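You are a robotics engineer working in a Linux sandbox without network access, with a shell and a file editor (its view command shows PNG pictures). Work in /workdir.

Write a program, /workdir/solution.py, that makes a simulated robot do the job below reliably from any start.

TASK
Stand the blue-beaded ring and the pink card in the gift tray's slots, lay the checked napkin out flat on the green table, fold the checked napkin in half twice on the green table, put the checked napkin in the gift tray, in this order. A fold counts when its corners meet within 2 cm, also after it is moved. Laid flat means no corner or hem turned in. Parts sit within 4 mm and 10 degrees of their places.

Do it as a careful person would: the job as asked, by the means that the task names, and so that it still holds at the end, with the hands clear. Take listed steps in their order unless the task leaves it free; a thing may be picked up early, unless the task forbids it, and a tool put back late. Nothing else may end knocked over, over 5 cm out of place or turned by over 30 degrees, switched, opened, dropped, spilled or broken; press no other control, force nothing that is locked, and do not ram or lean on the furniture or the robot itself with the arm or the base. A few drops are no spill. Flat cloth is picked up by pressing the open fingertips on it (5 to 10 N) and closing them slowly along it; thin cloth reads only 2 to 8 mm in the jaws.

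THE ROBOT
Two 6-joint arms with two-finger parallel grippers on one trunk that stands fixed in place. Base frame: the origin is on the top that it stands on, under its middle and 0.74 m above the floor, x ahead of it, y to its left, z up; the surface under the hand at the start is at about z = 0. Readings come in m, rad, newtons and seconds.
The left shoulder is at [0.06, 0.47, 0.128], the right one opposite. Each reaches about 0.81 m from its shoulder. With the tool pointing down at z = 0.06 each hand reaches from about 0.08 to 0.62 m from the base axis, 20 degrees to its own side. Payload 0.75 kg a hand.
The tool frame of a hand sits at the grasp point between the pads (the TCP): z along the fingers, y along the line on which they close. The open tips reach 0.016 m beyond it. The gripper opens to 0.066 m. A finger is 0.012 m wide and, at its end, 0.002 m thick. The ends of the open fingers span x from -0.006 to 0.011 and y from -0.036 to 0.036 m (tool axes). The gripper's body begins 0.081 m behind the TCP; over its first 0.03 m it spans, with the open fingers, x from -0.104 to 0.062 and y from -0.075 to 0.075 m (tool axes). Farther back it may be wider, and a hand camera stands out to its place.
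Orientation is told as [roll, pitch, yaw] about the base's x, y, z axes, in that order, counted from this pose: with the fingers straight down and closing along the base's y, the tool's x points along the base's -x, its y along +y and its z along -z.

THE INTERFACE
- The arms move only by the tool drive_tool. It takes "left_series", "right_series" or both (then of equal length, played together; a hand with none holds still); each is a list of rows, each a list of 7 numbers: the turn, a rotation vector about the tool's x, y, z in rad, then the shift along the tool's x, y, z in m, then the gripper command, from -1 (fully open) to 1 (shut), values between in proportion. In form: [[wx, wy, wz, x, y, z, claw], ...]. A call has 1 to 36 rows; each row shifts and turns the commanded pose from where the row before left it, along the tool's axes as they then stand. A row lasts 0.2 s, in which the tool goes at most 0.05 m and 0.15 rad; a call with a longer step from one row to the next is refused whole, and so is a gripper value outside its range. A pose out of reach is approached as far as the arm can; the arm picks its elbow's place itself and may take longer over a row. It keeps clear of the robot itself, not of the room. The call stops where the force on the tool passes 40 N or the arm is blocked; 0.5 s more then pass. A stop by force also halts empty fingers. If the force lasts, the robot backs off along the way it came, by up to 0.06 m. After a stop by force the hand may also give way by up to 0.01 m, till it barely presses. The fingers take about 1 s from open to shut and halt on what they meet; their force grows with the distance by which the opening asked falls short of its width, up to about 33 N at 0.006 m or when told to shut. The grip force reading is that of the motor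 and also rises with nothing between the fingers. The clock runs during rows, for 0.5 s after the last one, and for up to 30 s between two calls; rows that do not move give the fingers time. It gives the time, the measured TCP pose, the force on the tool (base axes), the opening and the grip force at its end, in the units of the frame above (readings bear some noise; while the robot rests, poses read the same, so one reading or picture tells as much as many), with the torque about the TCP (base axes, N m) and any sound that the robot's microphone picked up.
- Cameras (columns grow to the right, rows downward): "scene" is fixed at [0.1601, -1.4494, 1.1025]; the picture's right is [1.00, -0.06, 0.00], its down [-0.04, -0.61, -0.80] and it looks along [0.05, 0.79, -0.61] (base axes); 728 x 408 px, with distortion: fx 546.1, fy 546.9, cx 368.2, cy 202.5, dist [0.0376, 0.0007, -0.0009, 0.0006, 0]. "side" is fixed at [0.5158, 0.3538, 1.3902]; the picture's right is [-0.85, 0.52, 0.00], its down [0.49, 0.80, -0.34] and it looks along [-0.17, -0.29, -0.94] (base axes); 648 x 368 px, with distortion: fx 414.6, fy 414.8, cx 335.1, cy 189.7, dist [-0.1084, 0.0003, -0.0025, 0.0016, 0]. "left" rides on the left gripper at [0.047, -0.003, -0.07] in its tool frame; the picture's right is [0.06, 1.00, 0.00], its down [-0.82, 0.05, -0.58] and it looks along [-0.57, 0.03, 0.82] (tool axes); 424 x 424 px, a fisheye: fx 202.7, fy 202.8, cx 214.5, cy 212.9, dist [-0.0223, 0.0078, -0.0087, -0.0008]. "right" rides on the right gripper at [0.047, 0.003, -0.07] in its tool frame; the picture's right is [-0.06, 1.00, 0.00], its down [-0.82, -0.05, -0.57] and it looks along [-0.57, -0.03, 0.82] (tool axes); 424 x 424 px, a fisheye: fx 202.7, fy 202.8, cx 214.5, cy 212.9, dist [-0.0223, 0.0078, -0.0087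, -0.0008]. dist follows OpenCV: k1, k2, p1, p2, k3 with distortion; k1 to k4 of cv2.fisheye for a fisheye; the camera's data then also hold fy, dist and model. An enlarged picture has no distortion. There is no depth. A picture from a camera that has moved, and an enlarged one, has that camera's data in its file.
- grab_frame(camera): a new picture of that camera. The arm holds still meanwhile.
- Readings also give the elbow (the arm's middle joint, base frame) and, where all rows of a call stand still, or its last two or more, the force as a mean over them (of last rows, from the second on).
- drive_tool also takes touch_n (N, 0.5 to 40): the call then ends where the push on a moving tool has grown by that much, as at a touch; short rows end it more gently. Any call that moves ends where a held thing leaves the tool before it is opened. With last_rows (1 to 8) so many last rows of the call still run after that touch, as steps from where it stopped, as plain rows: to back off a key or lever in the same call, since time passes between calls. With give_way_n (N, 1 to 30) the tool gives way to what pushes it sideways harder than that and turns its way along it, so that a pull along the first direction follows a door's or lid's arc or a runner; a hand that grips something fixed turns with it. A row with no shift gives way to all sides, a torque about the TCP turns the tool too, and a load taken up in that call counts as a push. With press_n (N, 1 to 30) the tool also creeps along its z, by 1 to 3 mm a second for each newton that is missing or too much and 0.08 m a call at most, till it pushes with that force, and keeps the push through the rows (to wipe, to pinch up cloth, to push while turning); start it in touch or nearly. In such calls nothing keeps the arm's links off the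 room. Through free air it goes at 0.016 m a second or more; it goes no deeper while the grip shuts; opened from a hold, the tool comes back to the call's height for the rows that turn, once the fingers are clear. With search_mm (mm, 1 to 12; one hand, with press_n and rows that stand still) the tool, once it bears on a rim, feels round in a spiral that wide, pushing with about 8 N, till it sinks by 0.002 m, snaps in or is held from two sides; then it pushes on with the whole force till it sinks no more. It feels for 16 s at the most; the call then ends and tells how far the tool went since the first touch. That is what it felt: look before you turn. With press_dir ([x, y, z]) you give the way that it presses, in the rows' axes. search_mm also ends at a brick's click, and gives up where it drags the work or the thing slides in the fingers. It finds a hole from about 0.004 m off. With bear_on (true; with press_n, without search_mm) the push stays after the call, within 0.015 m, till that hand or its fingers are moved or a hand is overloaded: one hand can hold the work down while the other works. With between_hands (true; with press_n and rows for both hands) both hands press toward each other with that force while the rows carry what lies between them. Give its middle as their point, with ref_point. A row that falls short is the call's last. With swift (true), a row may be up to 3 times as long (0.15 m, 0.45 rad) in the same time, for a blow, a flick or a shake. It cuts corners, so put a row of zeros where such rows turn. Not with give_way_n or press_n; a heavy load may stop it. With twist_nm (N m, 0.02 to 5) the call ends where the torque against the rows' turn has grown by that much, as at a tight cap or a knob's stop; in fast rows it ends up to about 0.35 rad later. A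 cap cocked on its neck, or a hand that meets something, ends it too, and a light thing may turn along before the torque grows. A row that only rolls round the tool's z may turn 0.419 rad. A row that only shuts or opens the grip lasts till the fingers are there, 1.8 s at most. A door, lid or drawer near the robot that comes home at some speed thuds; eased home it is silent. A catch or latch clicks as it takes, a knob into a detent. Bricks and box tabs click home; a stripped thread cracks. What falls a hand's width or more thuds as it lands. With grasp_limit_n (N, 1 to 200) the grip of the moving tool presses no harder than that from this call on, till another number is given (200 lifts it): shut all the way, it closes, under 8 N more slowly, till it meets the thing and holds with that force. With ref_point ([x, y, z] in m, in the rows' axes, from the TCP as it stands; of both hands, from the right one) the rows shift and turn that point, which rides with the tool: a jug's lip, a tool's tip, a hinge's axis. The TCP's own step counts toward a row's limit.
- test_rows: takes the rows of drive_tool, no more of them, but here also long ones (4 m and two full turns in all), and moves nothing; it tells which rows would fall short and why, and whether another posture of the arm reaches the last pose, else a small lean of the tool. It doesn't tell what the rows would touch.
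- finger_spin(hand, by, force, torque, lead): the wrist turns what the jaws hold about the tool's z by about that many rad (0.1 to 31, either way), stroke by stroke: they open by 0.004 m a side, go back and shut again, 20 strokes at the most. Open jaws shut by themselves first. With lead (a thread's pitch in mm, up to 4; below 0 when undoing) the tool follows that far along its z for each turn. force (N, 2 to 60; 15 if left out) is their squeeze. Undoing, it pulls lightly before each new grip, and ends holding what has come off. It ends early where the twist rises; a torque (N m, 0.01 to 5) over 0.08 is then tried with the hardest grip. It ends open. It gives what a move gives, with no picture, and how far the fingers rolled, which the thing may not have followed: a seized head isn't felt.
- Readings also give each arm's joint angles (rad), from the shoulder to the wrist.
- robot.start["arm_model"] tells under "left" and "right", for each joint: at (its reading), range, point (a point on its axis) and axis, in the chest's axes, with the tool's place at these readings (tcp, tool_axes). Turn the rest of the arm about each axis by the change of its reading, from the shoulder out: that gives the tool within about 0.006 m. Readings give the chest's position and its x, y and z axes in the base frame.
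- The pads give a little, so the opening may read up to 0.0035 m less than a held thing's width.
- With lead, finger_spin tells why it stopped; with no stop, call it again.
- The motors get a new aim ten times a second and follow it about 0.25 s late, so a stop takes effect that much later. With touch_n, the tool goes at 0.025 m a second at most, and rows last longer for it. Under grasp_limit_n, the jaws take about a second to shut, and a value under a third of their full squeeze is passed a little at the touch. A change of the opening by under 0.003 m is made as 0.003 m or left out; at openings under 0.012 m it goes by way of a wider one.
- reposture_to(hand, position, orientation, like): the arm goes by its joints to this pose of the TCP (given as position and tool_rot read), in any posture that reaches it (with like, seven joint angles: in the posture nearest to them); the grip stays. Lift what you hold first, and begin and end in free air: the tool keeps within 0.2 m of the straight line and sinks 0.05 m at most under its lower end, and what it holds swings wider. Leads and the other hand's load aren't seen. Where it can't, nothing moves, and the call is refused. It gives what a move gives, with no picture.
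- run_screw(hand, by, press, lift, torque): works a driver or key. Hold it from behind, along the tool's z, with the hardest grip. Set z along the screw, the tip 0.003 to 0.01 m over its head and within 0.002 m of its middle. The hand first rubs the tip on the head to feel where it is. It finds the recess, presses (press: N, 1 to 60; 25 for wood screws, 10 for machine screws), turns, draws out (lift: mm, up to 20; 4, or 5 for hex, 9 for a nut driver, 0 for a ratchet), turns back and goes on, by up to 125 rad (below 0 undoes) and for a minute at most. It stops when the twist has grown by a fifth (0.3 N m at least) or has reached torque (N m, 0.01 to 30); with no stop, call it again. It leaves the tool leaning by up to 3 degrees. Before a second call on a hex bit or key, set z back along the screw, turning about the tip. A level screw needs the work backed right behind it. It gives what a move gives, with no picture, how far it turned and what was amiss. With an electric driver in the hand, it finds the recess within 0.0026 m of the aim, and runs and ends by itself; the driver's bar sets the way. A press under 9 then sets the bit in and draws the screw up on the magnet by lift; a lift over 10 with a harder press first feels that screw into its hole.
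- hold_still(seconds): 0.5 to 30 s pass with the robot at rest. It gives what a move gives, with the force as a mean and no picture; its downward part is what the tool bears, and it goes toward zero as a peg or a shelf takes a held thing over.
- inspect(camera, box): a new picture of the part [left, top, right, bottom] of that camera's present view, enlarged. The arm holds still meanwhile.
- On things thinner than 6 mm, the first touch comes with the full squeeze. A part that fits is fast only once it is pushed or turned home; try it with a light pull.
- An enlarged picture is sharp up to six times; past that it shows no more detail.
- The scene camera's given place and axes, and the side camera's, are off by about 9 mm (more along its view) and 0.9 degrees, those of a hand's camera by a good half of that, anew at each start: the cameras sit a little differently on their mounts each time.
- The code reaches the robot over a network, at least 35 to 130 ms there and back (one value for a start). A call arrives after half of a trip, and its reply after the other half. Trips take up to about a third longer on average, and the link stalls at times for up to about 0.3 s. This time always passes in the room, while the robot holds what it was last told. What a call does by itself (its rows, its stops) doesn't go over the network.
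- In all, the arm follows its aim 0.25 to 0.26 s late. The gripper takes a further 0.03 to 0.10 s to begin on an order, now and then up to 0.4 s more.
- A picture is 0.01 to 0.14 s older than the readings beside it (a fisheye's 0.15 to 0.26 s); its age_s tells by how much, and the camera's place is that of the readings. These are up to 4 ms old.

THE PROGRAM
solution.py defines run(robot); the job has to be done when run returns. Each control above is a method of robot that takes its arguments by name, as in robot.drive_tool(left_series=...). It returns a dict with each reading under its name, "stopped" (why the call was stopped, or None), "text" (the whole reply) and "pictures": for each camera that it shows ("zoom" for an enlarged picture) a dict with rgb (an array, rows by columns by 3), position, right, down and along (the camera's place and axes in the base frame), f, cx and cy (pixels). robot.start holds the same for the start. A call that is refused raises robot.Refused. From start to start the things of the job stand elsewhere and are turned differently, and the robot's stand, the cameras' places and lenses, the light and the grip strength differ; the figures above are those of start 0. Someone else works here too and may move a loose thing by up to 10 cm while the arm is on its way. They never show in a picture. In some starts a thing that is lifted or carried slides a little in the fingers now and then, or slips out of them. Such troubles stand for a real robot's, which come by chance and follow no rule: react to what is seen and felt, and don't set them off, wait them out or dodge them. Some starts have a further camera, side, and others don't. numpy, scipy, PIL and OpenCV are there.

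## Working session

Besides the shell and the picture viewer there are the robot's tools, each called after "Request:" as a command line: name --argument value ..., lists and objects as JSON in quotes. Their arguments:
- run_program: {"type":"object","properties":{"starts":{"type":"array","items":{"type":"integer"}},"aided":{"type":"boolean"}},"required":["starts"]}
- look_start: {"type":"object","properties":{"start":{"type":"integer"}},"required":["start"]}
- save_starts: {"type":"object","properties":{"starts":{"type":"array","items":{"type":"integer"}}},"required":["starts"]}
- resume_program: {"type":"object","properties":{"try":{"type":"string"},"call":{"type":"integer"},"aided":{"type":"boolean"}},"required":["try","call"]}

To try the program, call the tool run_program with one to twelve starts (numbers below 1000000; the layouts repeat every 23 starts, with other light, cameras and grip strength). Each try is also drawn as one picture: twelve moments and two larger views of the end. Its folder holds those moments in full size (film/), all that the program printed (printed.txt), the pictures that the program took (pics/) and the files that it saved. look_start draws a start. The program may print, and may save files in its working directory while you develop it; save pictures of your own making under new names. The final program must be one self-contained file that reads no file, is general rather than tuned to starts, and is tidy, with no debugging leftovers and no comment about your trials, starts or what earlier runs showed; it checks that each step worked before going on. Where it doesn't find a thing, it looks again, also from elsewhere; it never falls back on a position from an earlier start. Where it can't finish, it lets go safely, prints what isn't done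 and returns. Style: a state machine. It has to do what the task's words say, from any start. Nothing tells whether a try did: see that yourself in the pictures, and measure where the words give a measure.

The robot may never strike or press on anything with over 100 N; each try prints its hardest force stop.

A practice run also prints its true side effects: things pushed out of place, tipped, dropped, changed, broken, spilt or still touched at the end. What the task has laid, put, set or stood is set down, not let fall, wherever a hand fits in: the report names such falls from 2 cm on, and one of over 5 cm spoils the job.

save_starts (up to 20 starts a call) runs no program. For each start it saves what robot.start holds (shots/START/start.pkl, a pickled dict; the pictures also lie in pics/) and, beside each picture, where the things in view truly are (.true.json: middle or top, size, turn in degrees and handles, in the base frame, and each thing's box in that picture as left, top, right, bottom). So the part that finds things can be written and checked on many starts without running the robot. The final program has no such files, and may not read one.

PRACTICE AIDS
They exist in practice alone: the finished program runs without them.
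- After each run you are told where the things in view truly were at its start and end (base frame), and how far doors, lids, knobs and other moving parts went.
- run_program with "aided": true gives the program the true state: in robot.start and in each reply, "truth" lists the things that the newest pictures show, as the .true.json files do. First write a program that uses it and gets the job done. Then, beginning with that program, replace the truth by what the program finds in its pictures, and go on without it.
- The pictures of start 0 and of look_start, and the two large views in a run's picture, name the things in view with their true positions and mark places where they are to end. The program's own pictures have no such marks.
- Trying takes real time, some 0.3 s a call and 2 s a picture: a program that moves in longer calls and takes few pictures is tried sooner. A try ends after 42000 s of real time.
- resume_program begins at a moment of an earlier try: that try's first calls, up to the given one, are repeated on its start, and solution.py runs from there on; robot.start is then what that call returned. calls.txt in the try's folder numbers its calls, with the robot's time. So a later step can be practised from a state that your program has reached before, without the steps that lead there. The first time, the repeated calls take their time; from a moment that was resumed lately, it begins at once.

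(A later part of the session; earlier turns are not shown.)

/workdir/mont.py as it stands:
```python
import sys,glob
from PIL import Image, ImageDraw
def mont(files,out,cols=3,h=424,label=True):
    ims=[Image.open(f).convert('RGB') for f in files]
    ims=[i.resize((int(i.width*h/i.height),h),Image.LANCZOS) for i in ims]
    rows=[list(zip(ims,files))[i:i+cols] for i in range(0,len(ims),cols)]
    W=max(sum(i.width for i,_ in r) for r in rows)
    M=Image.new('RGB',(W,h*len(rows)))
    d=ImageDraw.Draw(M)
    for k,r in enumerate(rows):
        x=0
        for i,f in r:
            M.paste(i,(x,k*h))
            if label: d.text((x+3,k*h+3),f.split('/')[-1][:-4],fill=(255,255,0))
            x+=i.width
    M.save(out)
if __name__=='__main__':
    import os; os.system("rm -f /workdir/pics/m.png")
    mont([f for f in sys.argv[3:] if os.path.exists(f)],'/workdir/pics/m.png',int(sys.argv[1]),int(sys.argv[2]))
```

```bash
cd /workdir; python dev/sum.py 032; ls runs | tail -80 | tr '\n' ' '; cat dev/dry.sh; cat dev/dry.py; cat dev/fake.py
```

```text
## 23 {'overshoot': 0.0, 'stretch': 0.5} | 135:25% T | 152:48% H1.08 295>353 | 178:55% H1.05 123>153 | 201:62% H2.38 321>335 | 223:91% d24 s301-342 t28 H2.21 301>328 | 248:95% d13 s330-345 t17 H2.3 316>333 | 269:93% d10 s303-348 t19 H2.39 326>337 | 291:100% d3 s345-348 t7 F(0,0) 321>323 | 309:51% d4 s174-350 t15 pairs 6 8 F(1,1) 138>140 | 327:33% T | 344:28% T [Not done: lay the napkin out flat; fold the napkin twice; put the napk]
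## 27 {'overshoot': 0.0} [card: no free way to carry the full stand] [while letting go: no free way to carry the full stand] [while letting go: no way through [[0.26, 0.36, 0.12]]] [clear_table: no way through [[0.18, 0.29, 0.05]]] [while letting go: no way through [[0.18, 0.29, 0.05]]] | 166:22% T | 183:31% T | 200:30% T | 217:35% T | 233:26% T | 250:30% T | 267:34% H0.87 [flatten: a pinch came up empty] | 283:36% T | 299:35% H0.86 282>342 | 324:56% H1.46 248>262 | 346:71% [Not done: lay the napkin out flat; fold the napkin twice; put the napk]
## 30 {'overshoot': 0.02} [card: the grasp of the full stand missed] [card: the card's slot is not where it was] [card: the card is not in its slot] [card: the card is nowhere to be seen] [RIGID FAILED 1] [inspect_napkin: no free way for the arms] [while letting go: no free way for the arms] [Not done: stand the card in its slot; lay the napkin out flat; fold th]
## 32 {'overshoot': 0.0, 'stretch': 0.5} | 123:23% T | 139:44% H1.02 121>125 | 159:78% H1.8 283>336 | 185:92% d26 s307-347 t30 H2.2 [flatten: a pinch came up empty] [while letting go: no way through [[0.18, -0.14, 0.04]]] | 203:92% d23 s312-340 t28 H2.19 312>325 | 224:88% d5 s306-344 t23 H1.95 288>301 | 246:82% H1.93 280>296 | 268:90% d13 s305-349 t17 H1.75 300>306 | 289:87% d12 s263-351 t30 H1.77 295>298 [flatten: the hands can't lay the napkin down there] | 308:34% H1.73 317>376 | 333:47% [Not done: lay the napkin out flat; fold the napkin twice; put the napk]
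## 34 {'overshoot': 0.0} | 143:21% T | 159:32% H0.9 159>203 | 183:65% H1.47 213>230 | 204:69% H2.14 318>320 | 225:98% d7 s340-352 t13 F(0,0) 320>322 | 243:49% d9 s162-350 t29 pairs 7 16 F(1,1) 134>136 | 260:32% H1.01 119>138 | 280:63% H1.25 293>298 | 301:88% d13 s311-346 t20 H1.78 288>306 | 323:93% d13 s331-347 t15 H1.79 311>313 | 344:86% d5 s296-350 t18 H1.8 276>293 [Not done: lay the napkin out flat; fold the napkin twice; put the napk]
## 36 {'overshoot': 0.0} | 111:21% T | 128:40% T | 145:46% H1.21 168>196 | 169:68% H1.7 231>242 [flatten: the hands can't lay the napkin down there] | 186:24% d14 s100-304 t45 pairs 39 42 T | 202:33% H1.01 196>212 | 225:52% H1.59 265>285 | 245:28% T | 261:43% H0.81 [flatten: stopped in row 6 (left hand): the held thing left the tool] | 281:42% T | 297:37% [Not done: lay the napkin out flat; fold the napkin twice; put the napk]
## 37 {'overshoot': 0.02} | 137:21% T | 154:35% T [flatten: a pinch came up empty] | 166:36% T | 183:33% H1.15 271>330 | 208:52% T | 225:38% H0.76 131>136 | 246:73% H2.33 316>318 | 268:98% d11 s339-345 t9 F(0,None) H2.12 311>313 | 290:92% d22 s318-346 t29 H2.13 306>308 | 311:87% d14 s283-341 t30 H2.01 288>308 | 334:96% d14 s328-351 t19 [Not done: lay the napkin out flat; fold the napkin twice; put the napk]
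## 39 {'overshoot': 0.0} [stand_back: the stand is not back in its place] [RIGID FAILED 2] | 160:24% T | 173:47% H1.1 172>186 | 195:77% H1.79 305>307 | 216:98% d10 s335-343 t30 F(0,None) H2.25 317>319 | 237:89% d12 s308-342 t30 H1.95 283>286 | 260:94% d17 s322-346 t34 H2.17 322>324 | 280:88% d12 s306-343 t32 H1.48 301>303 | 300:81% H1.88 298>339 | 325:81% H1.76 289>307 [flatten: the hands can't lay the napkin down there] | 345:23% d34 s60-344 t40 pairs 11 26 T | 358:31% [while letting go: the stand is not back in its place] [Not done: lay the napkin out flat; fold the napkin twice; put the napk]
## 41 {'overshoot': 0.02} [ring: the ring is not where it was] [ring: no free way for the arms] [card: the card is not in its slot] [card: the card is nowhere to be seen] [RIGID FAILED 1] | 353:28% T | 369:37% T [flatten: stopped in row 5 (left hand): the held thing left the tool] | 382:36% T | 398:32% T | 414:30% T | 431:39% H1.02 282>341 | 456:63% H2.06 293>327 | 477:96% d5 s317-348 t30 H2.17 321>323 | 496:95% d5 s323-347 t28 F(0,None) H2.39 321>323 | 515:96% d7 s335-344 t29 F(0,0) 312>314 | 533:49% d62 s104-367 t33 pairs 17 23 H1.61 305>307 [while letting go: the stand is nowhere to be seen] [Not done: lay the napkin out flat; fold the napkin twice; put the napk]
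## 43 {'overshoot': 0.02} [card: the full stand is not where it was] | 171:26% T | 187:37% H1.29 271>316 | 209:69% H2.2 280>298 [flatten: the hands can't lay the napkin down there] | 228:28% T | 244:40% H1.18 137>153 | 264:77% H2.29 319>321 | 284:89% d18 s302-346 t30 H2.09 298>317 | 306:97% d14 s319-351 t17 H2.37 323>325 | 326:86% d7 s303-344 t33 H2.03 283>287 | 346:93% d22 s299-354 t23 H2.06 316>318 | 365:93% d20 s330-347 t23 [Not done: lay the napkin out flat; fold the napkin twice; put the napk]
## 44 {'overshoot': 0.0, 'stretch': 0.5} | 142:25% T | 159:28% T | 176:28% T | 193:27% T | 210:33% H1.52 212>241 | 235:62% H2.04 [flatten: a pinch came up empty] | 253:63% H1.32 309>324 | 277:91% d9 s293-348 t24 H2.21 319>333 | 299:87% d9 s302-348 t13 H2.04 289>300 | 321:97% d15 s335-349 t12 H1.91 307>318 | 345:97% d17 s337-344 t13 [Not done: lay the napkin out flat; fold the napkin twice; put the napk]
## 45 {'overshoot': 0.0, 'stretch': 0.5} | 151:22% T [flatten: stopped in row 4 (left hand): the held thing left the tool] | 164:23% T | 181:27% T | 198:32% H1.48 225>231 | 218:41% H1.01 227>253 [flatten: the hands can't lay the napkin down there] | 239:22% T | 256:28% T | 272:34% H1.45 278>297 | 295:78% H1.93 287>291 | 316:88% d7 s311-341 t26 H1.65 280>283 | 337:83% [Not done: lay the napkin out flat; fold the napkin twice; put the napk]
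020_start6 021_start6 022_start6 023_start10 023_start3 023_start4 023_start9 024_start0 024_start11 024_start14 024_start2 024_start20 024_start5 024_start6 024_start8 025_start2 025_start20 025_start6 026_start0 026_start11 026_start13 026_start14 026_start18 026_start19 026_start2 026_start20 026_start3 026_start5 026_start7 026_start8 027_start0 028_start8 029_start8 030_start13 030_start16 030_start18 030_start6 031_start13 031_start16 031_start18 031_start6 032_start23 032_start27 032_start30 032_start32 032_start34 032_start36 032_start37 032_start39 032_start41 032_start43 032_start44 032_start45 033_start6 034_start37 035_start37 036_start37 037_start37 038_start37 039_start37 040_start37 041_start37 042_start37 043_start6 044_start6 045_start6 046_start6 047_start6 048_start6 049_start6 050_start6 051_start6 052_start6 053_start6 054_start6 055_start6 056_start6 057_start6 058_start6 059_start6 #!/bin/bash
cd /workdir/dev; export OMP_NUM_THREADS=1 OPENBLAS_NUM_THREADS=1
echo "$@" | tr ' ' '\n' | xargs -P2 -I{} sh -c 'python dry.py {} 2>&1 | grep -v "CHECK\|^\[" | cut -c1-330 | tr "\n" " " | sed "s/\(end [0-9]*\).*/\1/; s/=== start//"; echo' | grep . | sort -n
"""kinematic dry run of the rigid part of the job"""
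import sys,os; sys.path[:0]=['/workdir','/workdir/dev','/workdir/src']
from fake import *
from job import *
import h_parts,f_things
def dry(k):
    robot=Fake(k); d=Dev(robot); job=Job(d); b=robot.body=job.body; room=b.room
    for a in b.arms: b.synchronise(a)
    survey(b,0)
    T=d.truth; t=T['green table_top']['top']; room.table=np.array([0,0.745,t[1]+0.62,0.08,0.62-t[1]]); job.note_tray(np.r_[T['gift tray']['centre'][:2],0])
    for n in('ring','full stand','block'):
        t=T[NAMES[n]]; note_place(room,n,Pose(at_height(t['centre'],0),rot(np.radians(t['yaw'])*Z)))
    c=np.array(T['checked napkin']['corners']); (x,y),size,ang=cv2.minAreaRect(c[:,:2].astype(np.float32)); room.boxes['napkin']=Box(np.array([x,y,0]),np.radians(ang),size,0.08)
    def veer(b,n,p):
        R=room.frames['stand'].R; sh=p-room.homes['stand'].p; note_place(room,n,Pose(p,rot(0.15*np.sign(np.cross(sh,p-b.left.shoulder)[2])*Z)@R))
    h_parts.refine=lambda p,f,*a,**k:(f,1.0); i_job.find=lambda *a:None; h_parts.find=veer; i_job.find_tray=lambda b,t:t
    g=b.grip
    def grip(w,*a,**k):
        g(w,*a,**k)
        for arm,v in w.items(): arm.gap={0.042:0.0513,0.015:0.03,0.021:0.036,0:0.0003,0.002:0.016}.get(round(v,3),v) if not k else v
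    b.grip=grip; b.bear_down=lambda *a:None
    def log(tag,*a):
        if tag=='state': print(a[0][:2],end=' ')
        if tag=='gripped': print('%s%.0f'%(a[0].name[0],np.degrees(np.arccos(min(1,-a[0].pose.R[2,2])))),end=' ')
        if tag=='trouble':
            import traceback; print('   at','<'.join(f'{f.name}:{f.lineno}' for f in traceback.extract_tb(a[0].__traceback__)[:0:-1]))
    HOOK[0]=log
    def skip(): job.done=5; return 'block_back'
    job.inspect_napkin=skip
    for s in STATES: STATES[s]=STATES[s]._replace(visits=3)
    t0=time.time(); job.run('ring')
    print({n:int(1e3*norm(room.frames[n].p-h.p)) for n,h in room.homes.items() if n!='ring'},'t',int(robot.t),'cpu',int(time.time()-t0))
for k in map(int,sys.argv[1:]):
    print('=== start',k); dry(k)
"""a kinematic stand-in for the robot: checks that plans run"""
import sys,pickle,json,glob
sys.path[:0]=['/workdir/src','/workdir/dev']
from e_body import *
class Fake:
    class Refused(Exception): pass
    def __init__(s,k):
        s.start=pickle.load(open(f'/workdir/shots/{k}/start.pkl','rb')); s.t=0
        T={}
        for f in glob.glob(f'/workdir/shots/{k}/**/*.true.json',recursive=True):
            j=json.load(open(f)); j=j if isinstance(j,list) else j.get('things',j)
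            for t in j: T[t['name']+('_top' if 'top' in t else '')]=t
        s.start['truth']=list(T.values())
        s.arms={n:Arm(s.start,n) for n in('left','right')}; s.q={n:a.q for n,a in s.arms.items()}; s.cmd={n:a.reading for n,a in s.arms.items()}; s.w={n:OPEN for n in s.arms}
        s.body=None
    def reply(s,**k):
        r=dict(stopped=None,text='',t=s.t,pictures={},**k)
        for n,a in s.arms.items():
            q=s.q[n]
            if s.body: q=getattr(s.body,n).goal
            p,R=a.chain(q)[0]
            r[n+'_position']=list(p-R@TIP); r[n+'_tool_rot']=list(Rotation.from_matrix(R@DOWN).as_euler('xyz')); r[n+'_joint angles']=list(np.insert(q,2,0)); r[n+'_grip_width']=max(s.w[n],0.003); r[n+'_force']=[0,0,0]
        return r
    def drive_tool(s,**k):
        for n,a in s.arms.items():
            for r in k.get(n+'_series',[]):
                r=np.array(r); assert norm(r[:3])<=0.15 and norm(r[3:6])<=0.05 and abs(r[6])<=1,r
                s.w[n]=(1-r[6])/2*OPEN
        s.t+=0.6+0.2*max(len(v) for n,v in k.items() if n.endswith('series'))
        return s.reply()
    def reposture_to(s,**k): return s.reply()
    def hold_still(s,seconds): s.t+=seconds; return s.reply()
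    def grab_frame(s,camera):
        r=s.reply(); r['pictures'][camera]=s.start['pictures'][camera]; return r
    def inspect(s,camera,box):
        r=s.reply(); r['pictures']['zoom']=s.start['pictures'][camera]; return r
```

```bash
cd /workdir; for s in 39 41; do echo "#### $s"; sed -n '1,/inspect_napkin/p' runs/032_start$s/out.txt | cut -c1-220; done
```

```text
#### 39
variant {'overshoot': 0.0}
0 t0 == survey
  calibrated [-0.015   0.737   0.6295  0.0887  0.6215] [ 0.3219 -0.3347 -0.0132] 0.1971476967556663
26 t34 == ring
 28 fit l ring [-1.4 -0.9  1.2] [-0.  -0.   0.6] q0.84 | ring [129 232  38] y-4 t0
 30 fit l ring [-0.3  0.4 -0.3] [-0. -0. -0.] q0.86 | ring [129 232  38] y-4 t0
 31 at [ 1.5  0.3 -0.3] [ 0.  -0.2  0.1]
 32 gripped 0.0513 lean 4
 33 fit l ring [ 0.7 -0.5 -0. ] [-0.1 -0.5 -0. ] q0.85 | ring [129 232  38] y-4 t1
 35 fit l ring [ 0.2  0.3 -0.1] [0.4 0.  0. ] q0.82 | ring [265  -4  42] y-45 t0
 38 down [259.1  -9.3   1.4] [ -0.1   0.2 134.9]
 40 fit l ring [-0.2  0.1 -0.6] [-0.5 -0.6 -0.2] q0.82 | ring [264  -7  38] y-45 t0
 40 centre 0.0008
41 t75 == ring
 43 fit r ring [-2.2 -1.   0.1] [-0.   0.   0.2] q0.87 | ring [264  -7  38] y-45 t0
 45 fit r ring [-0.3  1.2 -0.4] [-0.  -0.  -0.3] q0.85 | ring [264  -7  38] y-45 t0
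 46 at [-1.1 -1.9  0.7] [ 0.3 -0.   0.3]
 47 gripped 0.0511 lean 4
 48 fit r ring [-0.3  0.1  0.5] [ 1.5  0.1 -0. ] q0.83 | ring [265  -7  38] y-45 t1
 50 fit r ring [ 0.4 -0.6 -0.1] [ 0.1 -0.2  0.2] q0.78 | ring [ 452 -241   83] y-90 t0
 51 fit r slot [0.1 0.4 0.6] [-0. -0.  0.] q0.57 | ring [ 452 -241   83] y-90 t0
 55 hover [16.4 -0.1 34.8] [ 0.2  6.9 -0.1] [2. 1. 3.] | ring [ 452 -251   78] y-90 t7
 57 slid [39.9 -0.7 20.8] [0.3 7.3 0.1] [ 8.  6. -1.] | ring [ 452 -275   64] y-90 t7
 61 home [40.1 -0.9 14. ] [ 0.2 -0.1  0. ] [-1. -2.  3.] | ring [ 452 -270   53] y-90 t1
 63 fit r ring [-0.4  0.3 -1.7] [ 0.7 -0.1 -0. ] q0.76 | ring [ 452 -271   51] y-90 t0
 63 centre -0.0007
 65 fit r ring [ 1.6 -0.9 -0. ] [-0.5 -0.7 -0. ] q0.88 | ring [ 452 -271   51] y-90 t0
65 t107 == card
 68 fit l full stand [0.5 4.5 2.9] [ 0.   0.  -3.3] q0.60 | full stand [181 416  13] y-123 t0
 70 fit l full stand [1.1 1.2 1.7] [ 0. -0.  0.] q0.66 | full stand [181 416  13] y-123 t0
 79 fit l full stand [ 0.6 -0.4  2.7] [ 0.  -0.   3.2] q0.60 | full stand [207 474  13] y-117 t0
79 t142 == card
 82 fit l full stand [-0.1  0.1  2.9] [ 0. -0. -0.] q0.60 | full stand [207 474  13] y-117 t0
 84 fit l full stand [ 1.9  1.7 -0. ] [ 0.  -0.  -0.1] q0.65 | full stand [207 474  13] y-117 t0
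 92 fit l full stand [-2.  -2.3  2.6] [ 0.  -0.   1.2] q0.56 | full stand [223 517  13] y-113 t0
92 t166 == card
 94 fit l full stand [ 0.8 -0.3  1.4] [ 0.   0.  -0.2] q1.00 | full stand [223 517  13] y-113 t0
 96 fit l full stand [-0.1 -0.5  0. ] [0.  0.  0.2] q1.00 | full stand [223 517  13] y-113 t0
 97 at [ 0.3 -0.3  0.2] [ 0.3 -0.1 -0.5]
 98 gripped 0.0299 lean 0
 99 fit l full stand [ 0.6  0.3 -0.7] [0.  0.  0.1] q0.71 | full stand [223 517  13] y-113 t0
 102 fit l full stand [-0.6 -0.  -1.1] [ 0.8  1.4 -0.2] q0.79 | full stand [264  -5  24] y-44 t0
 104 down [260.   -8.2   0.2] [  0.2   0.2 134.8]
106 t196 == card
 108 fit r card [-0.2 -0.9 -0.1] [ 0.  -0.   0.2] q1.00 | card [265  -3  38] y-44 t4
 110 fit r card [-0.2  0.3 -0.3] [-0. -0.  0.] q1.00 | card [265  -3  38] y-44 t4
 111 at [-0.5  0.7 -1.1] [ 0.1 -0.2  0.2]
 112 gripped 0.0004 lean 4
 113 fit r card [-0.4  0.  -0.7] [ 0.  -0.   0.1] q1.00 | card [264  -5  38] y-44 t0
 115 fit r slot [-0.9  1.3 -0.3] [-0.  -0.  -0.1] q0.73 | card [ 451 -391   73] y-90 t1
 119 hover [16.8  0.8 31.1] [0.3 6.8 0.1] [ 4.  1. -2.] | card [ 451 -409   62] y-90 t7
 121 slid [38.5 -0.3 22. ] [-0.   7.  -0.3] [-6. -3.  2.] | card [ 452 -387   52] y-91 t8
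 125 home [39.8 -1.  16.1] [-0.4 -0.3  0.4] [-0.  2. 15.] | card [ 452 -390   43] y-90 t0
 129 fit r card [ 1.7  2.  -0. ] [3.2 0.2 0.1] q1.00 | card [ 452 -390   43] y-90 t0
129 t235 == stand_back
stand_back: the stand is not back in its place
   at put_back:229<stand_back:123
129 t235 == stand_back
 136 fit r stand [ 0.4 -0.3  0.1] [-0.  -0.  -0.1] q0.97 | stand [264  -6  13] y-44 t0
stand_back: the stand is not back in its place
   at put_back:229<stand_back:123
136 t274 == stand_back
 143 fit r stand [ 1.2 -1.4  0.1] [-0. -0. -0.] q0.97 | stand [264  -6  13] y-44 t0
stand_back: the stand is not back in its place
   at put_back:229<stand_back:123
143 t315 == stand_back
 150 fit r stand [ 1.5 -1.4 -0.1] [-0.  -0.  -0.2] q0.97 | stand [264  -6  13] y-44 t0
stand_back: the stand is not back in its place
   at put_back:229<stand_back:123
150 t355 == stand_back
 157 fit r stand [ 1.3 -1.5  0.1] [-0.  -0.  -0.1] q0.97 | stand [264  -6  13] y-44 t0
stand_back: the stand is not back in its place
   at put_back:229<stand_back:123
RIGID FAILED 2
157 t396 == inspect_napkin
#### 41
variant {'overshoot': 0.02}
0 t0 == survey
  calibrated [-0.0123  0.7478  0.5845  0.0795  0.672 ] [ 0.3311 -0.3817 -0.0102] 0.1886443347378713
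26 t33 == ring
 28 fit l ring [-6.1 -7.5 -1.2] [ 0.  -0.   0.6] q0.09 | ring [ 40 282  18] y-128 t67
ring: the ring is not where it was
   at take:248<bring:319<<genexpr>:95<ring:95
30 t62 == ring
 34 any ring [ 71.3 263.8   0.1] [  33.   -73.9 -110.6] 0.64 | ring [ 40 282  18] y-128 t67
 37 fit l fallen ring [-1.6  7.1  4.1] [ 0.5  0.6 -1.6] q0.71 | fallen ring [ 40 282  18] y-128 t67
ring: no free way for the arms
   at travel:182<take:244<bring:319<<genexpr>:90<ring:90
37 t74 == ring
 41 any ring [ 69.2 263.6   3.9] [  34.7  -78.3 -106.8] 0.63 | ring [ 40 282  18] y-128 t67
 44 fit l fallen ring [-3.   3.6 -2.2] [-3.6  0.5 -2.5] q0.89 | fallen ring [ 40 282  18] y-128 t67
 46 fit l fallen ring [ 3.6 -3.4  1.3] [-0.2  0.2 -0.3] q0.82 | fallen ring [ 40 282  18] y-128 t67
 48 fit l fallen ring [-0.8 -0.4 -0.3] [-0.1  0.2  0.1] q0.80 | fallen ring [ 40 282  18] y-128 t67
 49 at [ 0.5  0.4 -0.1] [-0.1 -0.1 -0.2]
 50 gripped 0.0161 lean 42
 51 fit l fallen ring [-0.1  1.8  1. ] [ 1.4  0.3 -2.5] q0.88 | fallen ring [ 40 283  19] y-129 t68
 53 fit l fallen ring [-3.9 -2.2  0.8] [-0.7  0.8 -1.1] q0.49 | fallen ring [257 -56  46] y0 t1
 55 down [252.9 -60.2   1.2] [ 0.1  0.1 -1.5]
57 t143 == ring
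 59 fit r ring [ 6.1  4.  -0. ] [ 0.  -0.   1.6] q0.89 | ring [255 -58  38] y1 t0
 61 fit r ring [-0.2 -2.6  0. ] [ 0. -0.  0.] q0.90 | ring [255 -58  38] y1 t0
 62 at [-0.2 -0.4 -0.1] [-0.   0.  -0.1]
 63 gripped 0.0514 lean 4
 64 fit r ring [-0.7 -0.1  0.7] [-0.1  0.3 -0. ] q0.82 | ring [255 -58  38] y1 t0
 66 fit r ring [0.5 2.7 1.2] [ 1.4  0.2 -1.4] q0.78 | ring [ 453 -352   83] y-92 t1
 67 fit r slot [ 0.5  0.4 -0. ] [-0.  -0.   0.2] q0.44 | ring [ 453 -352   83] y-92 t1
 70 hover [15.4 -0.5 32.9] [ 0.   6.9 -0.1] [1. 1. 3.] | ring [ 452 -302   75] y-90 t6
 72 slid [38.3 -0.6 20. ] [-0.1  7.2  0. ] [ 8.  6. -2.] | ring [ 452 -325   62] y-90 t7
 76 home [40.2 -0.7 13.2] [-0.2 -0.  -0.2] [-6. -4.  6.] | ring [ 452 -322   51] y-90 t0
 78 fit r ring [ 0.2 -1.3 -0.5] [ 0.  -0.   0.1] q0.70 | ring [ 452 -322   51] y-90 t0
 78 centre 0.0006
 80 fit r ring [ 1.9 -1.1 -0. ] [-0.2  0.1  0.1] q0.86 | ring [ 452 -322   51] y-90 t0
80 t176 == card
 87 fit l card [ 0.2 -3.1  0.6] [-0.  0. -0.] q0.82 | card [235 383  38] y-79 t2
 89 fit l full stand [-1.   0.8  2.5] [-0.  0. -0.] q1.00 | full stand [236 384  13] y-79 t0
 91 fit l full stand [-0.5 -0.2 -0.4] [-0.  0. -0.] q1.00 | full stand [236 384  13] y-79 t0
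 92 at [-1.   0.8 -0.4] [-0.1 -0.2 -0.1]
 93 gripped 0.0298 lean 9
 94 fit l full stand [-0.1 -1.1 -0.9] [0.  0.  0.1] q0.82 | full stand [237 384  13] y-79 t0
 96 fit l full stand [-0.2  0.1 -0.3] [-0.2  0.8 -0.2] q0.78 | full stand [259 -61  24] y-179 t0
 99 down [259.1 -58.9  -0.7] [ 0.4 -0.1  0.1]
101 t216 == card
 103 fit r card [ 2.9 -1.6  0.4] [-0.  -0.   0.5] q1.00 | card [258 -61  38] y-179 t0
 105 fit r card [-0.3 -0.5  0. ] [ 0. -0. -0.] q1.00 | card [258 -61  38] y-179 t0
 106 at [ 0.4  0.  -1.2] [-0.   0.1  0. ]
 107 gripped 0.0001 lean 4
 108 fit r card [-0.6 -0.1 -1.2] [ 0. -0. -0.] q1.00 | card [258 -60  38] y-179 t0
 110 fit r slot [-2.2  0.4 -1. ] [-0.   0.  -0.1] q1.00 | card [ 454 -441   73] y90 t0
 114 hover [14.9  0.3 32.3] [0.2 6.9 0.1] [ 2. -2.  4.] | card [ 453 -463   64] y90 t7
 116 slid [40.3 -0.1 20.2] [ 0.2  7.2 -0.2] [-2. -3.  4.] | card [ 453 -437   51] y89 t8
 121 home [42.7 -0.6 16.3] [-0.4 -0.5  0.2] [-0.  1. 15.] | card [ 454 -439   43] y90 t0
 125 fit r card [3.7 1.9 0.1] [3.3 0.1 0.5] q0.95 | card [ 454 -439   43] y90 t0
card: the card is not in its slot
   at card:118
125 t256 == card
  tray [ 0.3335 -0.3812 -0.0071] 0.7265625
 154 fit r card [0. 0. 0.] [0. 0. 0.] q0.00 | card [ 454 -439   43] y90 t0
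card: the card is nowhere to be seen
   at find:139<locate:208<card:110
154 t340 == card
 179 fit r card [0. 0. 0.] [0. 0. 0.] q0.00 | card [ 454 -439   43] y90 t0
card: the card is nowhere to be seen
   at find:139<locate:208<card:110
179 t417 == card
 192 fit r card [0. 0. 0.] [0. 0. 0.] q0.00 | card [ 454 -439   43] y90 t0
 197 fit r card [0. 0. 0.] [0. 0. 0.] q0.00 | card [ 454 -439   43] y90 t0
 202 fit r card [0. 0. 0.] [0. 0. 0.] q0.00 | card [ 454 -439   43] y90 t0
 207 fit r card [0. 0. 0.] [0. 0. 0.] q0.00 | card [ 454 -439   43] y90 t0
 212 fit r card [0. 0. 0.] [0. 0. 0.] q0.00 | card [ 454 -439   43] y90 t0
 217 fit r card [0. 0. 0.] [0. 0. 0.] q0.00 | card [ 454 -439   43] y90 t0
 222 fit r card [0. 0. 0.] [0. 0. 0.] q0.00 | card [ 454 -439   43] y90 t0
card: the card is nowhere to be seen
   at find:139<locate:208<card:110
222 t517 == card
 245 fit r card [0. 0. 0.] [0. 0. 0.] q0.00 | card [ 454 -439   43] y90 t0
 250 fit r card [0. 0. 0.] [0. 0. 0.] q0.00 | card [ 454 -439   43] y90 t0
card: the card is nowhere to be seen
   at find:139<locate:208<card:110
250 t602 == card
 275 fit r card [0. 0. 0.] [0. 0. 0.] q0.00 | card [ 454 -439   43] y90 t0
card: the card is nowhere to be seen
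   at find:139<locate:208<card:110
275 t680 == card
 300 fit r card [0. 0. 0.] [0. 0. 0.] q0.00 | card [ 454 -439   43] y90 t0
card: the card is nowhere to be seen
   at find:139<locate:208<card:110
300 t759 == card
 325 fit r card [0. 0. 0.] [0. 0. 0.] q0.00 | card [ 454 -439   43] y90 t0
card: the card is nowhere to be seen
   at find:139<locate:208<card:110
325 t835 == card
 350 fit r card [0. 0. 0.] [0. 0. 0.] q0.00 | card [ 454 -439   43] y90 t0
card: the card is nowhere to be seen
   at find:139<locate:208<card:110
RIGID FAILED 1
350 t910 == inspect_napkin
```

```bash
cd /workdir; for s in 30 27; do echo "#### $s"; sed -n '1,/NAP/p' runs/032_start$s/out.txt | cut -c1-220 | head -90; done
```

```text
#### 30
variant {'overshoot': 0.02}
0 t0 == survey
  calibrated [-0.0064  0.7451  0.6316  0.0836  0.6203] [ 0.3315 -0.3325 -0.0046] 0.2045680164758227
26 t33 == ring
 28 fit l ring [1.5 0.9 2.5] [ 0.  -0.   1.4] q0.78 | ring [242 183  38] y-169 t0
 30 fit l ring [ 0.4 -0.4 -0.3] [ 0.  -0.  -0.2] q0.76 | ring [242 183  38] y-169 t0
 31 at [0.3 1.  1. ] [ 0.2  0.1 -0. ]
 32 gripped 0.0513 lean 0
 33 fit l ring [-0.3  0.1  0.3] [-1.5  0.5 -0.1] q0.66 | ring [242 184  38] y-169 t2
 35 fit l ring [-1.6 -1.6 -0.3] [-0.4  0.7  0.6] q0.73 | ring [257  -7  47] y135 t0
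 38 down [254.9 -10.6   1.2] [ -0.1  -0.3 -44.5]
 40 fit l ring [-0.6 -0.5  0.1] [-0.2  0.9 -0.4] q0.70 | ring [255 -10  38] y135 t0
 40 centre -0.0024
43 t72 == ring
 45 fit r ring [2.6 1.7 0.2] [-0. -0. -0.] q0.91 | ring [255 -10  38] y135 t0
 47 fit r ring [ 0.2 -0.3 -0.2] [ 0. -0.  0.] q0.91 | ring [255 -10  38] y135 t0
 48 at [ 0.2  0.  -2. ] [0.2 0.1 0.1]
 49 gripped 0.0516 lean 4
 50 fit r ring [ 1.4 -0.2  0.6] [ 0.2 -0.9 -0.1] q0.83 | ring [255 -10  38] y135 t0
 52 fit r ring [-0.3 -0.4  0.2] [-0.4  0.4  0.2] q0.73 | ring [ 451 -240   81] y90 t1
 53 fit r slot [-1.2 -0.6  0.9] [-0.  -0.   0.3] q0.76 | ring [ 451 -240   81] y90 t1
 57 hover [15.6  0.7 36.7] [ 0.3  7.  -0.2] [ 9.  4. -0.] | ring [ 453 -250   79] y90 t8
 59 slid [40.2 -0.3 20.7] [-0.1  7.1  0. ] [ 8.  6. -0.] | ring [ 452 -275   63] y90 t8
 63 home [40.8 -1.1 14. ] [-0.1 -0.1 -0. ] [-3. -2.  1.] | ring [ 452 -270   52] y90 t1
 65 fit r ring [-0.9  0.7 -0.9] [ 0.2 -0.2 -0.2] q0.78 | ring [ 452 -270   51] y90 t0
 65 centre -0.0004
 67 fit r ring [ 1.1 -1.   0.1] [-0.6 -0.5 -0.2] q0.88 | ring [ 452 -270   51] y90 t0
67 t103 == card
 69 fit l full stand [ 1.  -1.2  2.8] [ 0.  0. -0.] q1.00 | full stand [231 407  13] y-85 t0
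 71 fit l full stand [-0.1 -0.   0.2] [0.  0.  0.1] q1.00 | full stand [231 407  13] y-85 t0
 72 at [-0.3 -2.   2. ] [ 0.1  0.  -0.1]
 73 gripped 0.03 lean 13
 74 fit l full stand [-0.   1.2  0.4] [-0.   0.   0.5] q0.35 | full stand [229 407  13] y-85 t0
card: the grasp of the full stand missed
   at take:258<bring:319<card:113
78 t119 == card
 85 fit l card [-0.  -0.3  5.4] [-0.   0.   0.3] q0.57 | card [229 407  38] y-85 t0
 87 fit l full stand [-0.7 -0.3  3.1] [ 0.   0.  -0.3] q1.00 | full stand [229 407  13] y-85 t0
 89 fit l full stand [0.7 0.4 0.1] [0.  0.  0.3] q1.00 | full stand [229 407  13] y-85 t0
 90 at [-0.5 -0.5  0.3] [ 0.  -0.2 -0.1]
 91 gripped 0.03 lean 13
 92 fit l full stand [-0.2  0.4  0.2] [-0.   0.   0.3] q0.34 | full stand [228 407  13] y-84 t0
card: the grasp of the full stand missed
   at take:258<bring:319<card:113
96 t143 == card
 103 fit l card [-0.5 -1.3  5.8] [-0.   0.   0.5] q0.59 | card [228 407  38] y-84 t1
 105 fit l full stand [0.  0.2 3.2] [0. 0. 0.] q1.00 | full stand [228 407  13] y-84 t0
 107 fit l full stand [ 0.3 -0.2 -0.1] [ 0.  0. -0.] q0.99 | full stand [228 407  13] y-84 t0
 108 at [ 0.4 -0.2 -0. ] [ 0.   0.3 -0.3]
 109 gripped 0.03 lean 13
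 110 fit l full stand [-0.4  1.4  0.6] [-0.   0.   0.2] q0.34 | full stand [228 407  13] y-84 t0
card: the grasp of the full stand missed
   at take:258<bring:319<card:113
114 t167 == card
 121 fit l card [ 1.9 -0.5  6.1] [-0.  -0.   0.5] q0.57 | card [229 407  38] y-84 t1
 123 fit l full stand [0.3 0.5 2.4] [-0.  0.  0.] q0.84 | full stand [228 407  13] y-84 t0
 125 fit l full stand [ 0.  -0.1  0.7] [0.  0.  0.1] q1.00 | full stand [228 407  13] y-84 t0
 126 at [ 0.1 -0.3 -1.3] [0.  0.  0.1]
 127 gripped 0.0297 lean 13
 128 fit l full stand [ 0.  -0.1 -1.1] [-0.   0.   0.2] q0.65 | full stand [228 407  13] y-84 t0
 130 fit l full stand [-0.2  0.1  0.5] [-0.1  0.5 -0.1] q0.82 | full stand [259 -11  21] y-135 t0
 132 down [259.6  -9.7   0.7] [ 0.1  0.1 44.9]
134 t198 == card
 136 fit r card [ 0.1 -1.5  0.6] [-0. -0.  0.] q1.00 | card [257  -9  38] y-135 t4
 138 fit r card [-0.3 -0.1 -0.1] [-0. -0.  0.] q1.00 | card [257  -9  38] y-135 t4
 139 at [-0.3  0.5 -0.6] [-0.1 -0.1  0.2]
 140 gripped 0.0003 lean 4
 141 fit r card [-1.   0.  -1.2] [ 0.  -0.  -0.1] q1.00 | card [258 -10  38] y-135 t0
 143 fit r slot [ 0.  -0.7 -0.1] [0. 0. 0.] q0.23 | card [ 454 -395   76] y90 t0
card: the card's slot is not where it was
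   at measure_slot:455<slot_in:470<card:111
143 t216 == card
  tray [ 0.3308 -0.3317 -0.0043] 0.6796875
 150 fit r slot [-1.6  1.1 -0.5] [ 0.  -0.   0.2] q1.00 | card [ 454 -393   51] y90 t14
 154 hover [16.4 -0.4 32.7] [-0.1  6.8  0.2] [ 5.  1. -0.] | card [ 454 -393   51] y90 t14
 156 slid [43.4  1.1 19.7] [ 0.   6.8 -0.4] [-6. -2. -1.] | card [ 454 -393   51] y90 t14
 162 home [39.3  0.5 11.6] [ 0.1 -0.2 -0.2] [3. 1. 2.] | card [ 454 -393   51] y90 t14
 166 fit r card [-7.7  0.2  8.7] [ 1.  12.7  1. ] q0.98 | card [ 452 -393   51] y91 t13
card: the card is not in its slot
   at card:118
166 t258 == card
  tray [ 0.3318 -0.3317 -0.0042] 0.6796875
card: the card is nowhere to be seen
   at find:139<locate:208<card:110
188 t322 == card
card: the card is nowhere to be seen
   at find:139<locate:208<card:110
200 t395 == card
card: the card is nowhere to be seen
   at find:139<locate:208<card:110
#### 27
variant {'overshoot': 0.0}
0 t0 == survey
  calibrated [-0.0029  0.7471  0.5783  0.0786  0.6729] [ 0.335  -0.3816 -0.0023] 0.23162687322543069
26 t33 == ring
 28 fit l ring [3.6 0.7 1.5] [-0.  -0.  -3.3] q0.81 | ring [125 227  38] y142 t0
 30 fit l ring [ 0.2 -0.3 -0.2] [-0.  0. -0.] q0.83 | ring [125 227  38] y142 t0
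 31 at [-0.6  0.5  1. ] [-0.1 -0.2  0. ]
 32 gripped 0.0512 lean 9
 33 fit l ring [ 1.1 -0.7  0.6] [ 0.3 -0.2 -0. ] q0.82 | ring [125 227  38] y142 t1
 35 fit l ring [0.1 0.  0.2] [-0.3 -0.2  0. ] q0.86 | ring [258  -6  47] y180 t0
 38 down [260.5  -8.   -0.2] [ -0.4   0.1 179.8]
 40 fit l ring [-0.   0.5 -0.3] [-0.6 -0.4  0. ] q0.88 | ring [259  -8  38] y180 t0
 40 centre -0.0003
41 t72 == ring
 43 fit r ring [-3.5  0.3 -0.2] [-0.  -0.  -0.1] q0.88 | ring [259  -8  38] y180 t0
 45 fit r ring [-0.1  0.9 -0.4] [-0.  -0.   0.1] q0.90 | ring [259  -8  38] y180 t0
 46 at [ 0.5  0.8 -0. ] [ 0.1 -0.1 -0. ]
 47 gripped 0.0512 lean 4
 48 fit r ring [1.  0.2 0.5] [ 0.9 -0.4 -0. ] q0.81 | ring [259  -8  38] y180 t1
 50 fit r ring [-1.  -0.6  0.2] [-0.1  0.   0. ] q0.80 | ring [ 453 -291   80] y-90 t0
 51 fit r slot [-0.5 -0.4 -0. ] [ 0.   0.  -0.3] q0.47 | ring [ 453 -290   80] y-90 t0
 55 hover [16.5  0.4 34.6] [0.3 6.9 0.1] [ 2. -0.  2.] | ring [ 453 -302   77] y-90 t7
 57 slid [39.8  0.2 20.6] [0.1 7.1 0.4] [ 7.  4. -2.] | ring [ 453 -325   63] y-90 t7
 61 home [40.  -0.2 16.2] [ 0.2 -0.1 -0.2] [-1. -2.  2.] | ring [ 453 -320   54] y-91 t0
 63 fit r ring [-0.2 -0.2 -3.4] [-0.4  0.   0.3] q0.81 | ring [ 453 -320   51] y-91 t0
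 63 centre 0.0003
 65 fit r ring [1.  0.7 0. ] [-0.2 -0.5 -0.1] q0.88 | ring [ 453 -320   51] y-91 t0
65 t104 == card
 67 fit l full stand [0.5 2.7 1.4] [ 0.   0.  -1.6] q1.00 | full stand [257 366  13] y-102 t0
 69 fit l full stand [0.3 0.4 0.1] [ 0.  0. -0.] q1.00 | full stand [257 366  13] y-102 t0
 70 at [ 0.5  0.4 -0.4] [-0.2  0.2 -0.2]
 71 gripped 0.03 lean 4
 72 fit l full stand [ 0.1 -0.5  0.6] [0.  0.  0.3] q0.53 | full stand [259 366  13] y-101 t0
card: no free way to carry the full stand
   at plan_carry:209<carry:274<bring:320<card:113
   at plan_carry:209<carry:274
while letting go: no free way to carry the full stand
 74 down [261.6 364.7   1.9] [-0.2  0.5 78.8]
   at plan:125<follow:133<withdraw:114
while letting go: no way through [[0.26, 0.36, 0.12]]
77 t131 == card
 84 fit l card [ 1.  -0.7  2.1] [-0.   0.  -0.8] q0.49 | card [258 365  38] y-101 t1
 86 fit l full stand [-1.7  1.4  1.5] [ 0.   0.  -0.5] q1.00 | full stand [259 365  13] y-101 t0
 88 fit l full stand [0.2 0.4 0.3] [0.  0.  0.1] q1.00 | full stand [259 365  13] y-101 t0
 89 at [0.8 0.5 0.1] [ 0.  -0.2  0.1]
 90 gripped 0.03 lean 4
 91 fit l full stand [ 0.3 -0.7  0.3] [0.  0.  0.5] q0.53 | full stand [260 365  13] y-101 t0
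 94 fit l full stand [ 1.  -0.8 -0.6] [0.3 0.9 0.1] q0.53 | full stand [251 -10  25] y-90 t0
 96 down [255.5  -8.4  -0.8] [-0.1 -0.3 90.2]
98 t176 == card
 100 fit r card [ 0.7 -0.5 -0.4] [-0. -0.  0.] q1.00 | card [250  -8  38] y-90 t4
 102 fit r card [-1.5 -0.3 -0.8] [-0. -0. -0.] q1.00 | card [250  -8  38] y-90 t4
 103 at [-0.  -1.9 -0.8] [ 0.1 -0.2 -0.2]
 104 gripped 0.0003 lean 5
 105 fit r card [-0.1 -0.3  0. ] [ 0.  -0.   0.1] q1.00 | card [252  -8  38] y-90 t0
 107 fit r slot [-0.4  1.1 -0.6] [ 0.  -0.   0.1] q1.00 | card [ 451 -441   76] y-90 t0
 110 hover [16.3  0.2 32.7] [-0.   7.   0.1] [ 2. -0.  3.] | card [ 452 -459   68] y-90 t7
 112 slid [39.5  0.  19.7] [ 0.   6.9 -0.1] [-8. -5.  1.] | card [ 452 -436   55] y-90 t7
 117 home [39.9  0.4 12. ] [ 0.  -0.2  0.1] [-0.  2.  8.] | card [ 452 -440   43] y-90 t0
 121 fit r card [-0.9  2.  -0.4] [ 1.8  1.2 -0.6] q0.89 | card [ 451 -440   43] y-90 t0
121 t214 == stand_back
 123 fit l stand [0.9 0.5 1.2] [ 0.   0.  -0.1] q1.00 | stand [252  -8  13] y-90 t0
 125 fit l stand [ 0.5  0.5 -0.7] [0.  0.  0.1] q1.00 | stand [252  -8  13] y-90 t0
 126 at [-0.2 -0.1 -0.2] [-0.   0.1 -0. ]
 127 gripped 0.03 lean 5
 128 fit l stand [-1.1 -0.5  0.1] [0.  0.  0.2] q0.84 | stand [253  -8  13] y-90 t0
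 131 fit l stand [-0.1  0.2 -0.3] [ 0.5  0.4 -0.1] q0.84 | stand [271 366  22] y-101 t0
 133 down [273.7 365.    1.7] [-0.2 -0.2 78.7]
 136 fit l stand [-0.4 -0.7  1.8] [0.  0.  0.1] q1.00 | stand [271 366  13] y-101 t0
136 t245 == clear_table
 143 fit l block [2.8 0.4 2.7] [-0. -0. -0.] q0.97 | block [210 225  15] y-90 t0
 145 fit l block [1.2 1.6 1.5] [-0.  -0.  -0.2] q1.00 | block [210 225  15] y-90 t0
 147 fit l block [0.1 0.  0.4] [-0.  -0.   0.1] q1.00 | block [210 225  15] y-90 t0
 148 at [ 0.3  0.3 -0.2] [-0.   0.1 -0.4]
 149 gripped 0.0367 lean 4
 150 fit l block [-0.9 -1.  -0.3] [ 0.  -0.   0.4] q0.83 | block [212 225  15] y-90 t0
 152 fit l block [0.2 0.2 0.1] [ 0.5 -0.4  0.1] q0.85 | block [176 291  25] y-89 t0
 154 down [179.  290.    2.5] [-0.3  0.2 90.3]
clear_table: no way through [[0.18, 0.29, 0.05]]
   at plan:125<follow:133<move:136<let_go:297<put_down:310<bring:322<<genexpr>:130<clear_table:130
   at plan:125<follow:133<withdraw:114
while letting go: no way through [[0.18, 0.29, 0.05]]
156 t270 == clear_table
 163 fit l block [1.7 1.2 3.1] [-0. -0.  1.] q1.00 | block [176 290  15] y-89 t0
163 t280 == inspect_napkin
 166 NAP area 0.0252 dev 33 sides [139 165 262 127] folds (None, None) | open 0.22 top 71
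```

```bash
cd /workdir; ls runs/032_start30/v | head -50 | tr '\n' ' '; python mont.py 3 420 runs/032_start30/v/074_fullstand_left.png runs/032_start30/v/143_slot_right.png runs/032_start30/v/166_card_right.png runs/032_start41/v/110_slot_right.png runs/032_start41/v/125_card_right.png runs/032_start27/v/072_fullstand_left.png; cat /tmp/t_b.py | head -30
```

```text
028_fit.pkl 028_ring_left.png 030_fit.pkl 030_ring_left.png 033_fit.pkl 033_ring_left.png 035_fit.pkl 035_ring_left.png 040_fit.pkl 040_ring_left.png 045_fit.pkl 045_ring_right.png 047_fit.pkl 047_ring_right.png 050_fit.pkl 050_ring_right.png 052_fit.pkl 052_ring_right.png 053_fit.pkl 053_slot_right.png 065_fit.pkl 065_ring_right.png 067_fit.pkl 067_ring_right.png 069_fit.pkl 069_fullstand_left.png 071_fit.pkl 071_fullstand_left.png 074_fit.pkl 074_fullstand_left.png 085_card_left.png 085_fit.pkl 087_fit.pkl 087_fullstand_left.png 089_fit.pkl 089_fullstand_left.png 092_fit.pkl 092_fullstand_left.png 103_card_left.png 103_fit.pkl 105_fit.pkl 105_fullstand_left.png 107_fit.pkl 107_fullstand_left.png 110_fit.pkl 110_fullstand_left.png 121_card_left.png 121_fit.pkl 123_fit.pkl 123_fullstand_left.png import sys; sys.path[:0]=['/workdir','/workdir/dev','/workdir/src']
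from job import *
def loadfit(f):
    b,name,an,data,q,w,f0,f1,T=pickle.load(open(f,'rb')); a=getattr(b,an); a.q=q; a.gap=w
    return b,name,Picture(a,data,b.greens[a]),f0,f1,T
if __name__=='__main__':
    rows=[]
    for n in (48,53,55):
        b,name,p,f0,f1,T=loadfit(f'/workdir/runs/030_start18/v/{n:03d}_fit.pkl')
        g=lambda v,lo,hi: np.repeat(np.clip((v-lo)/(hi-lo)*255,0,255).astype(np.uint8)[...,None],3,-1)
        rows.append(np.hstack([cv2.resize(x,(380,380)) for x in (p.data['rgb'],g(p.red,-0.1,0.4),g(p.blue,-0.5,0.5),g(p.light,0,1.5))]))
    cv2.imwrite('/workdir/pics/m.png',np.vstack(rows)[...,::-1])
```

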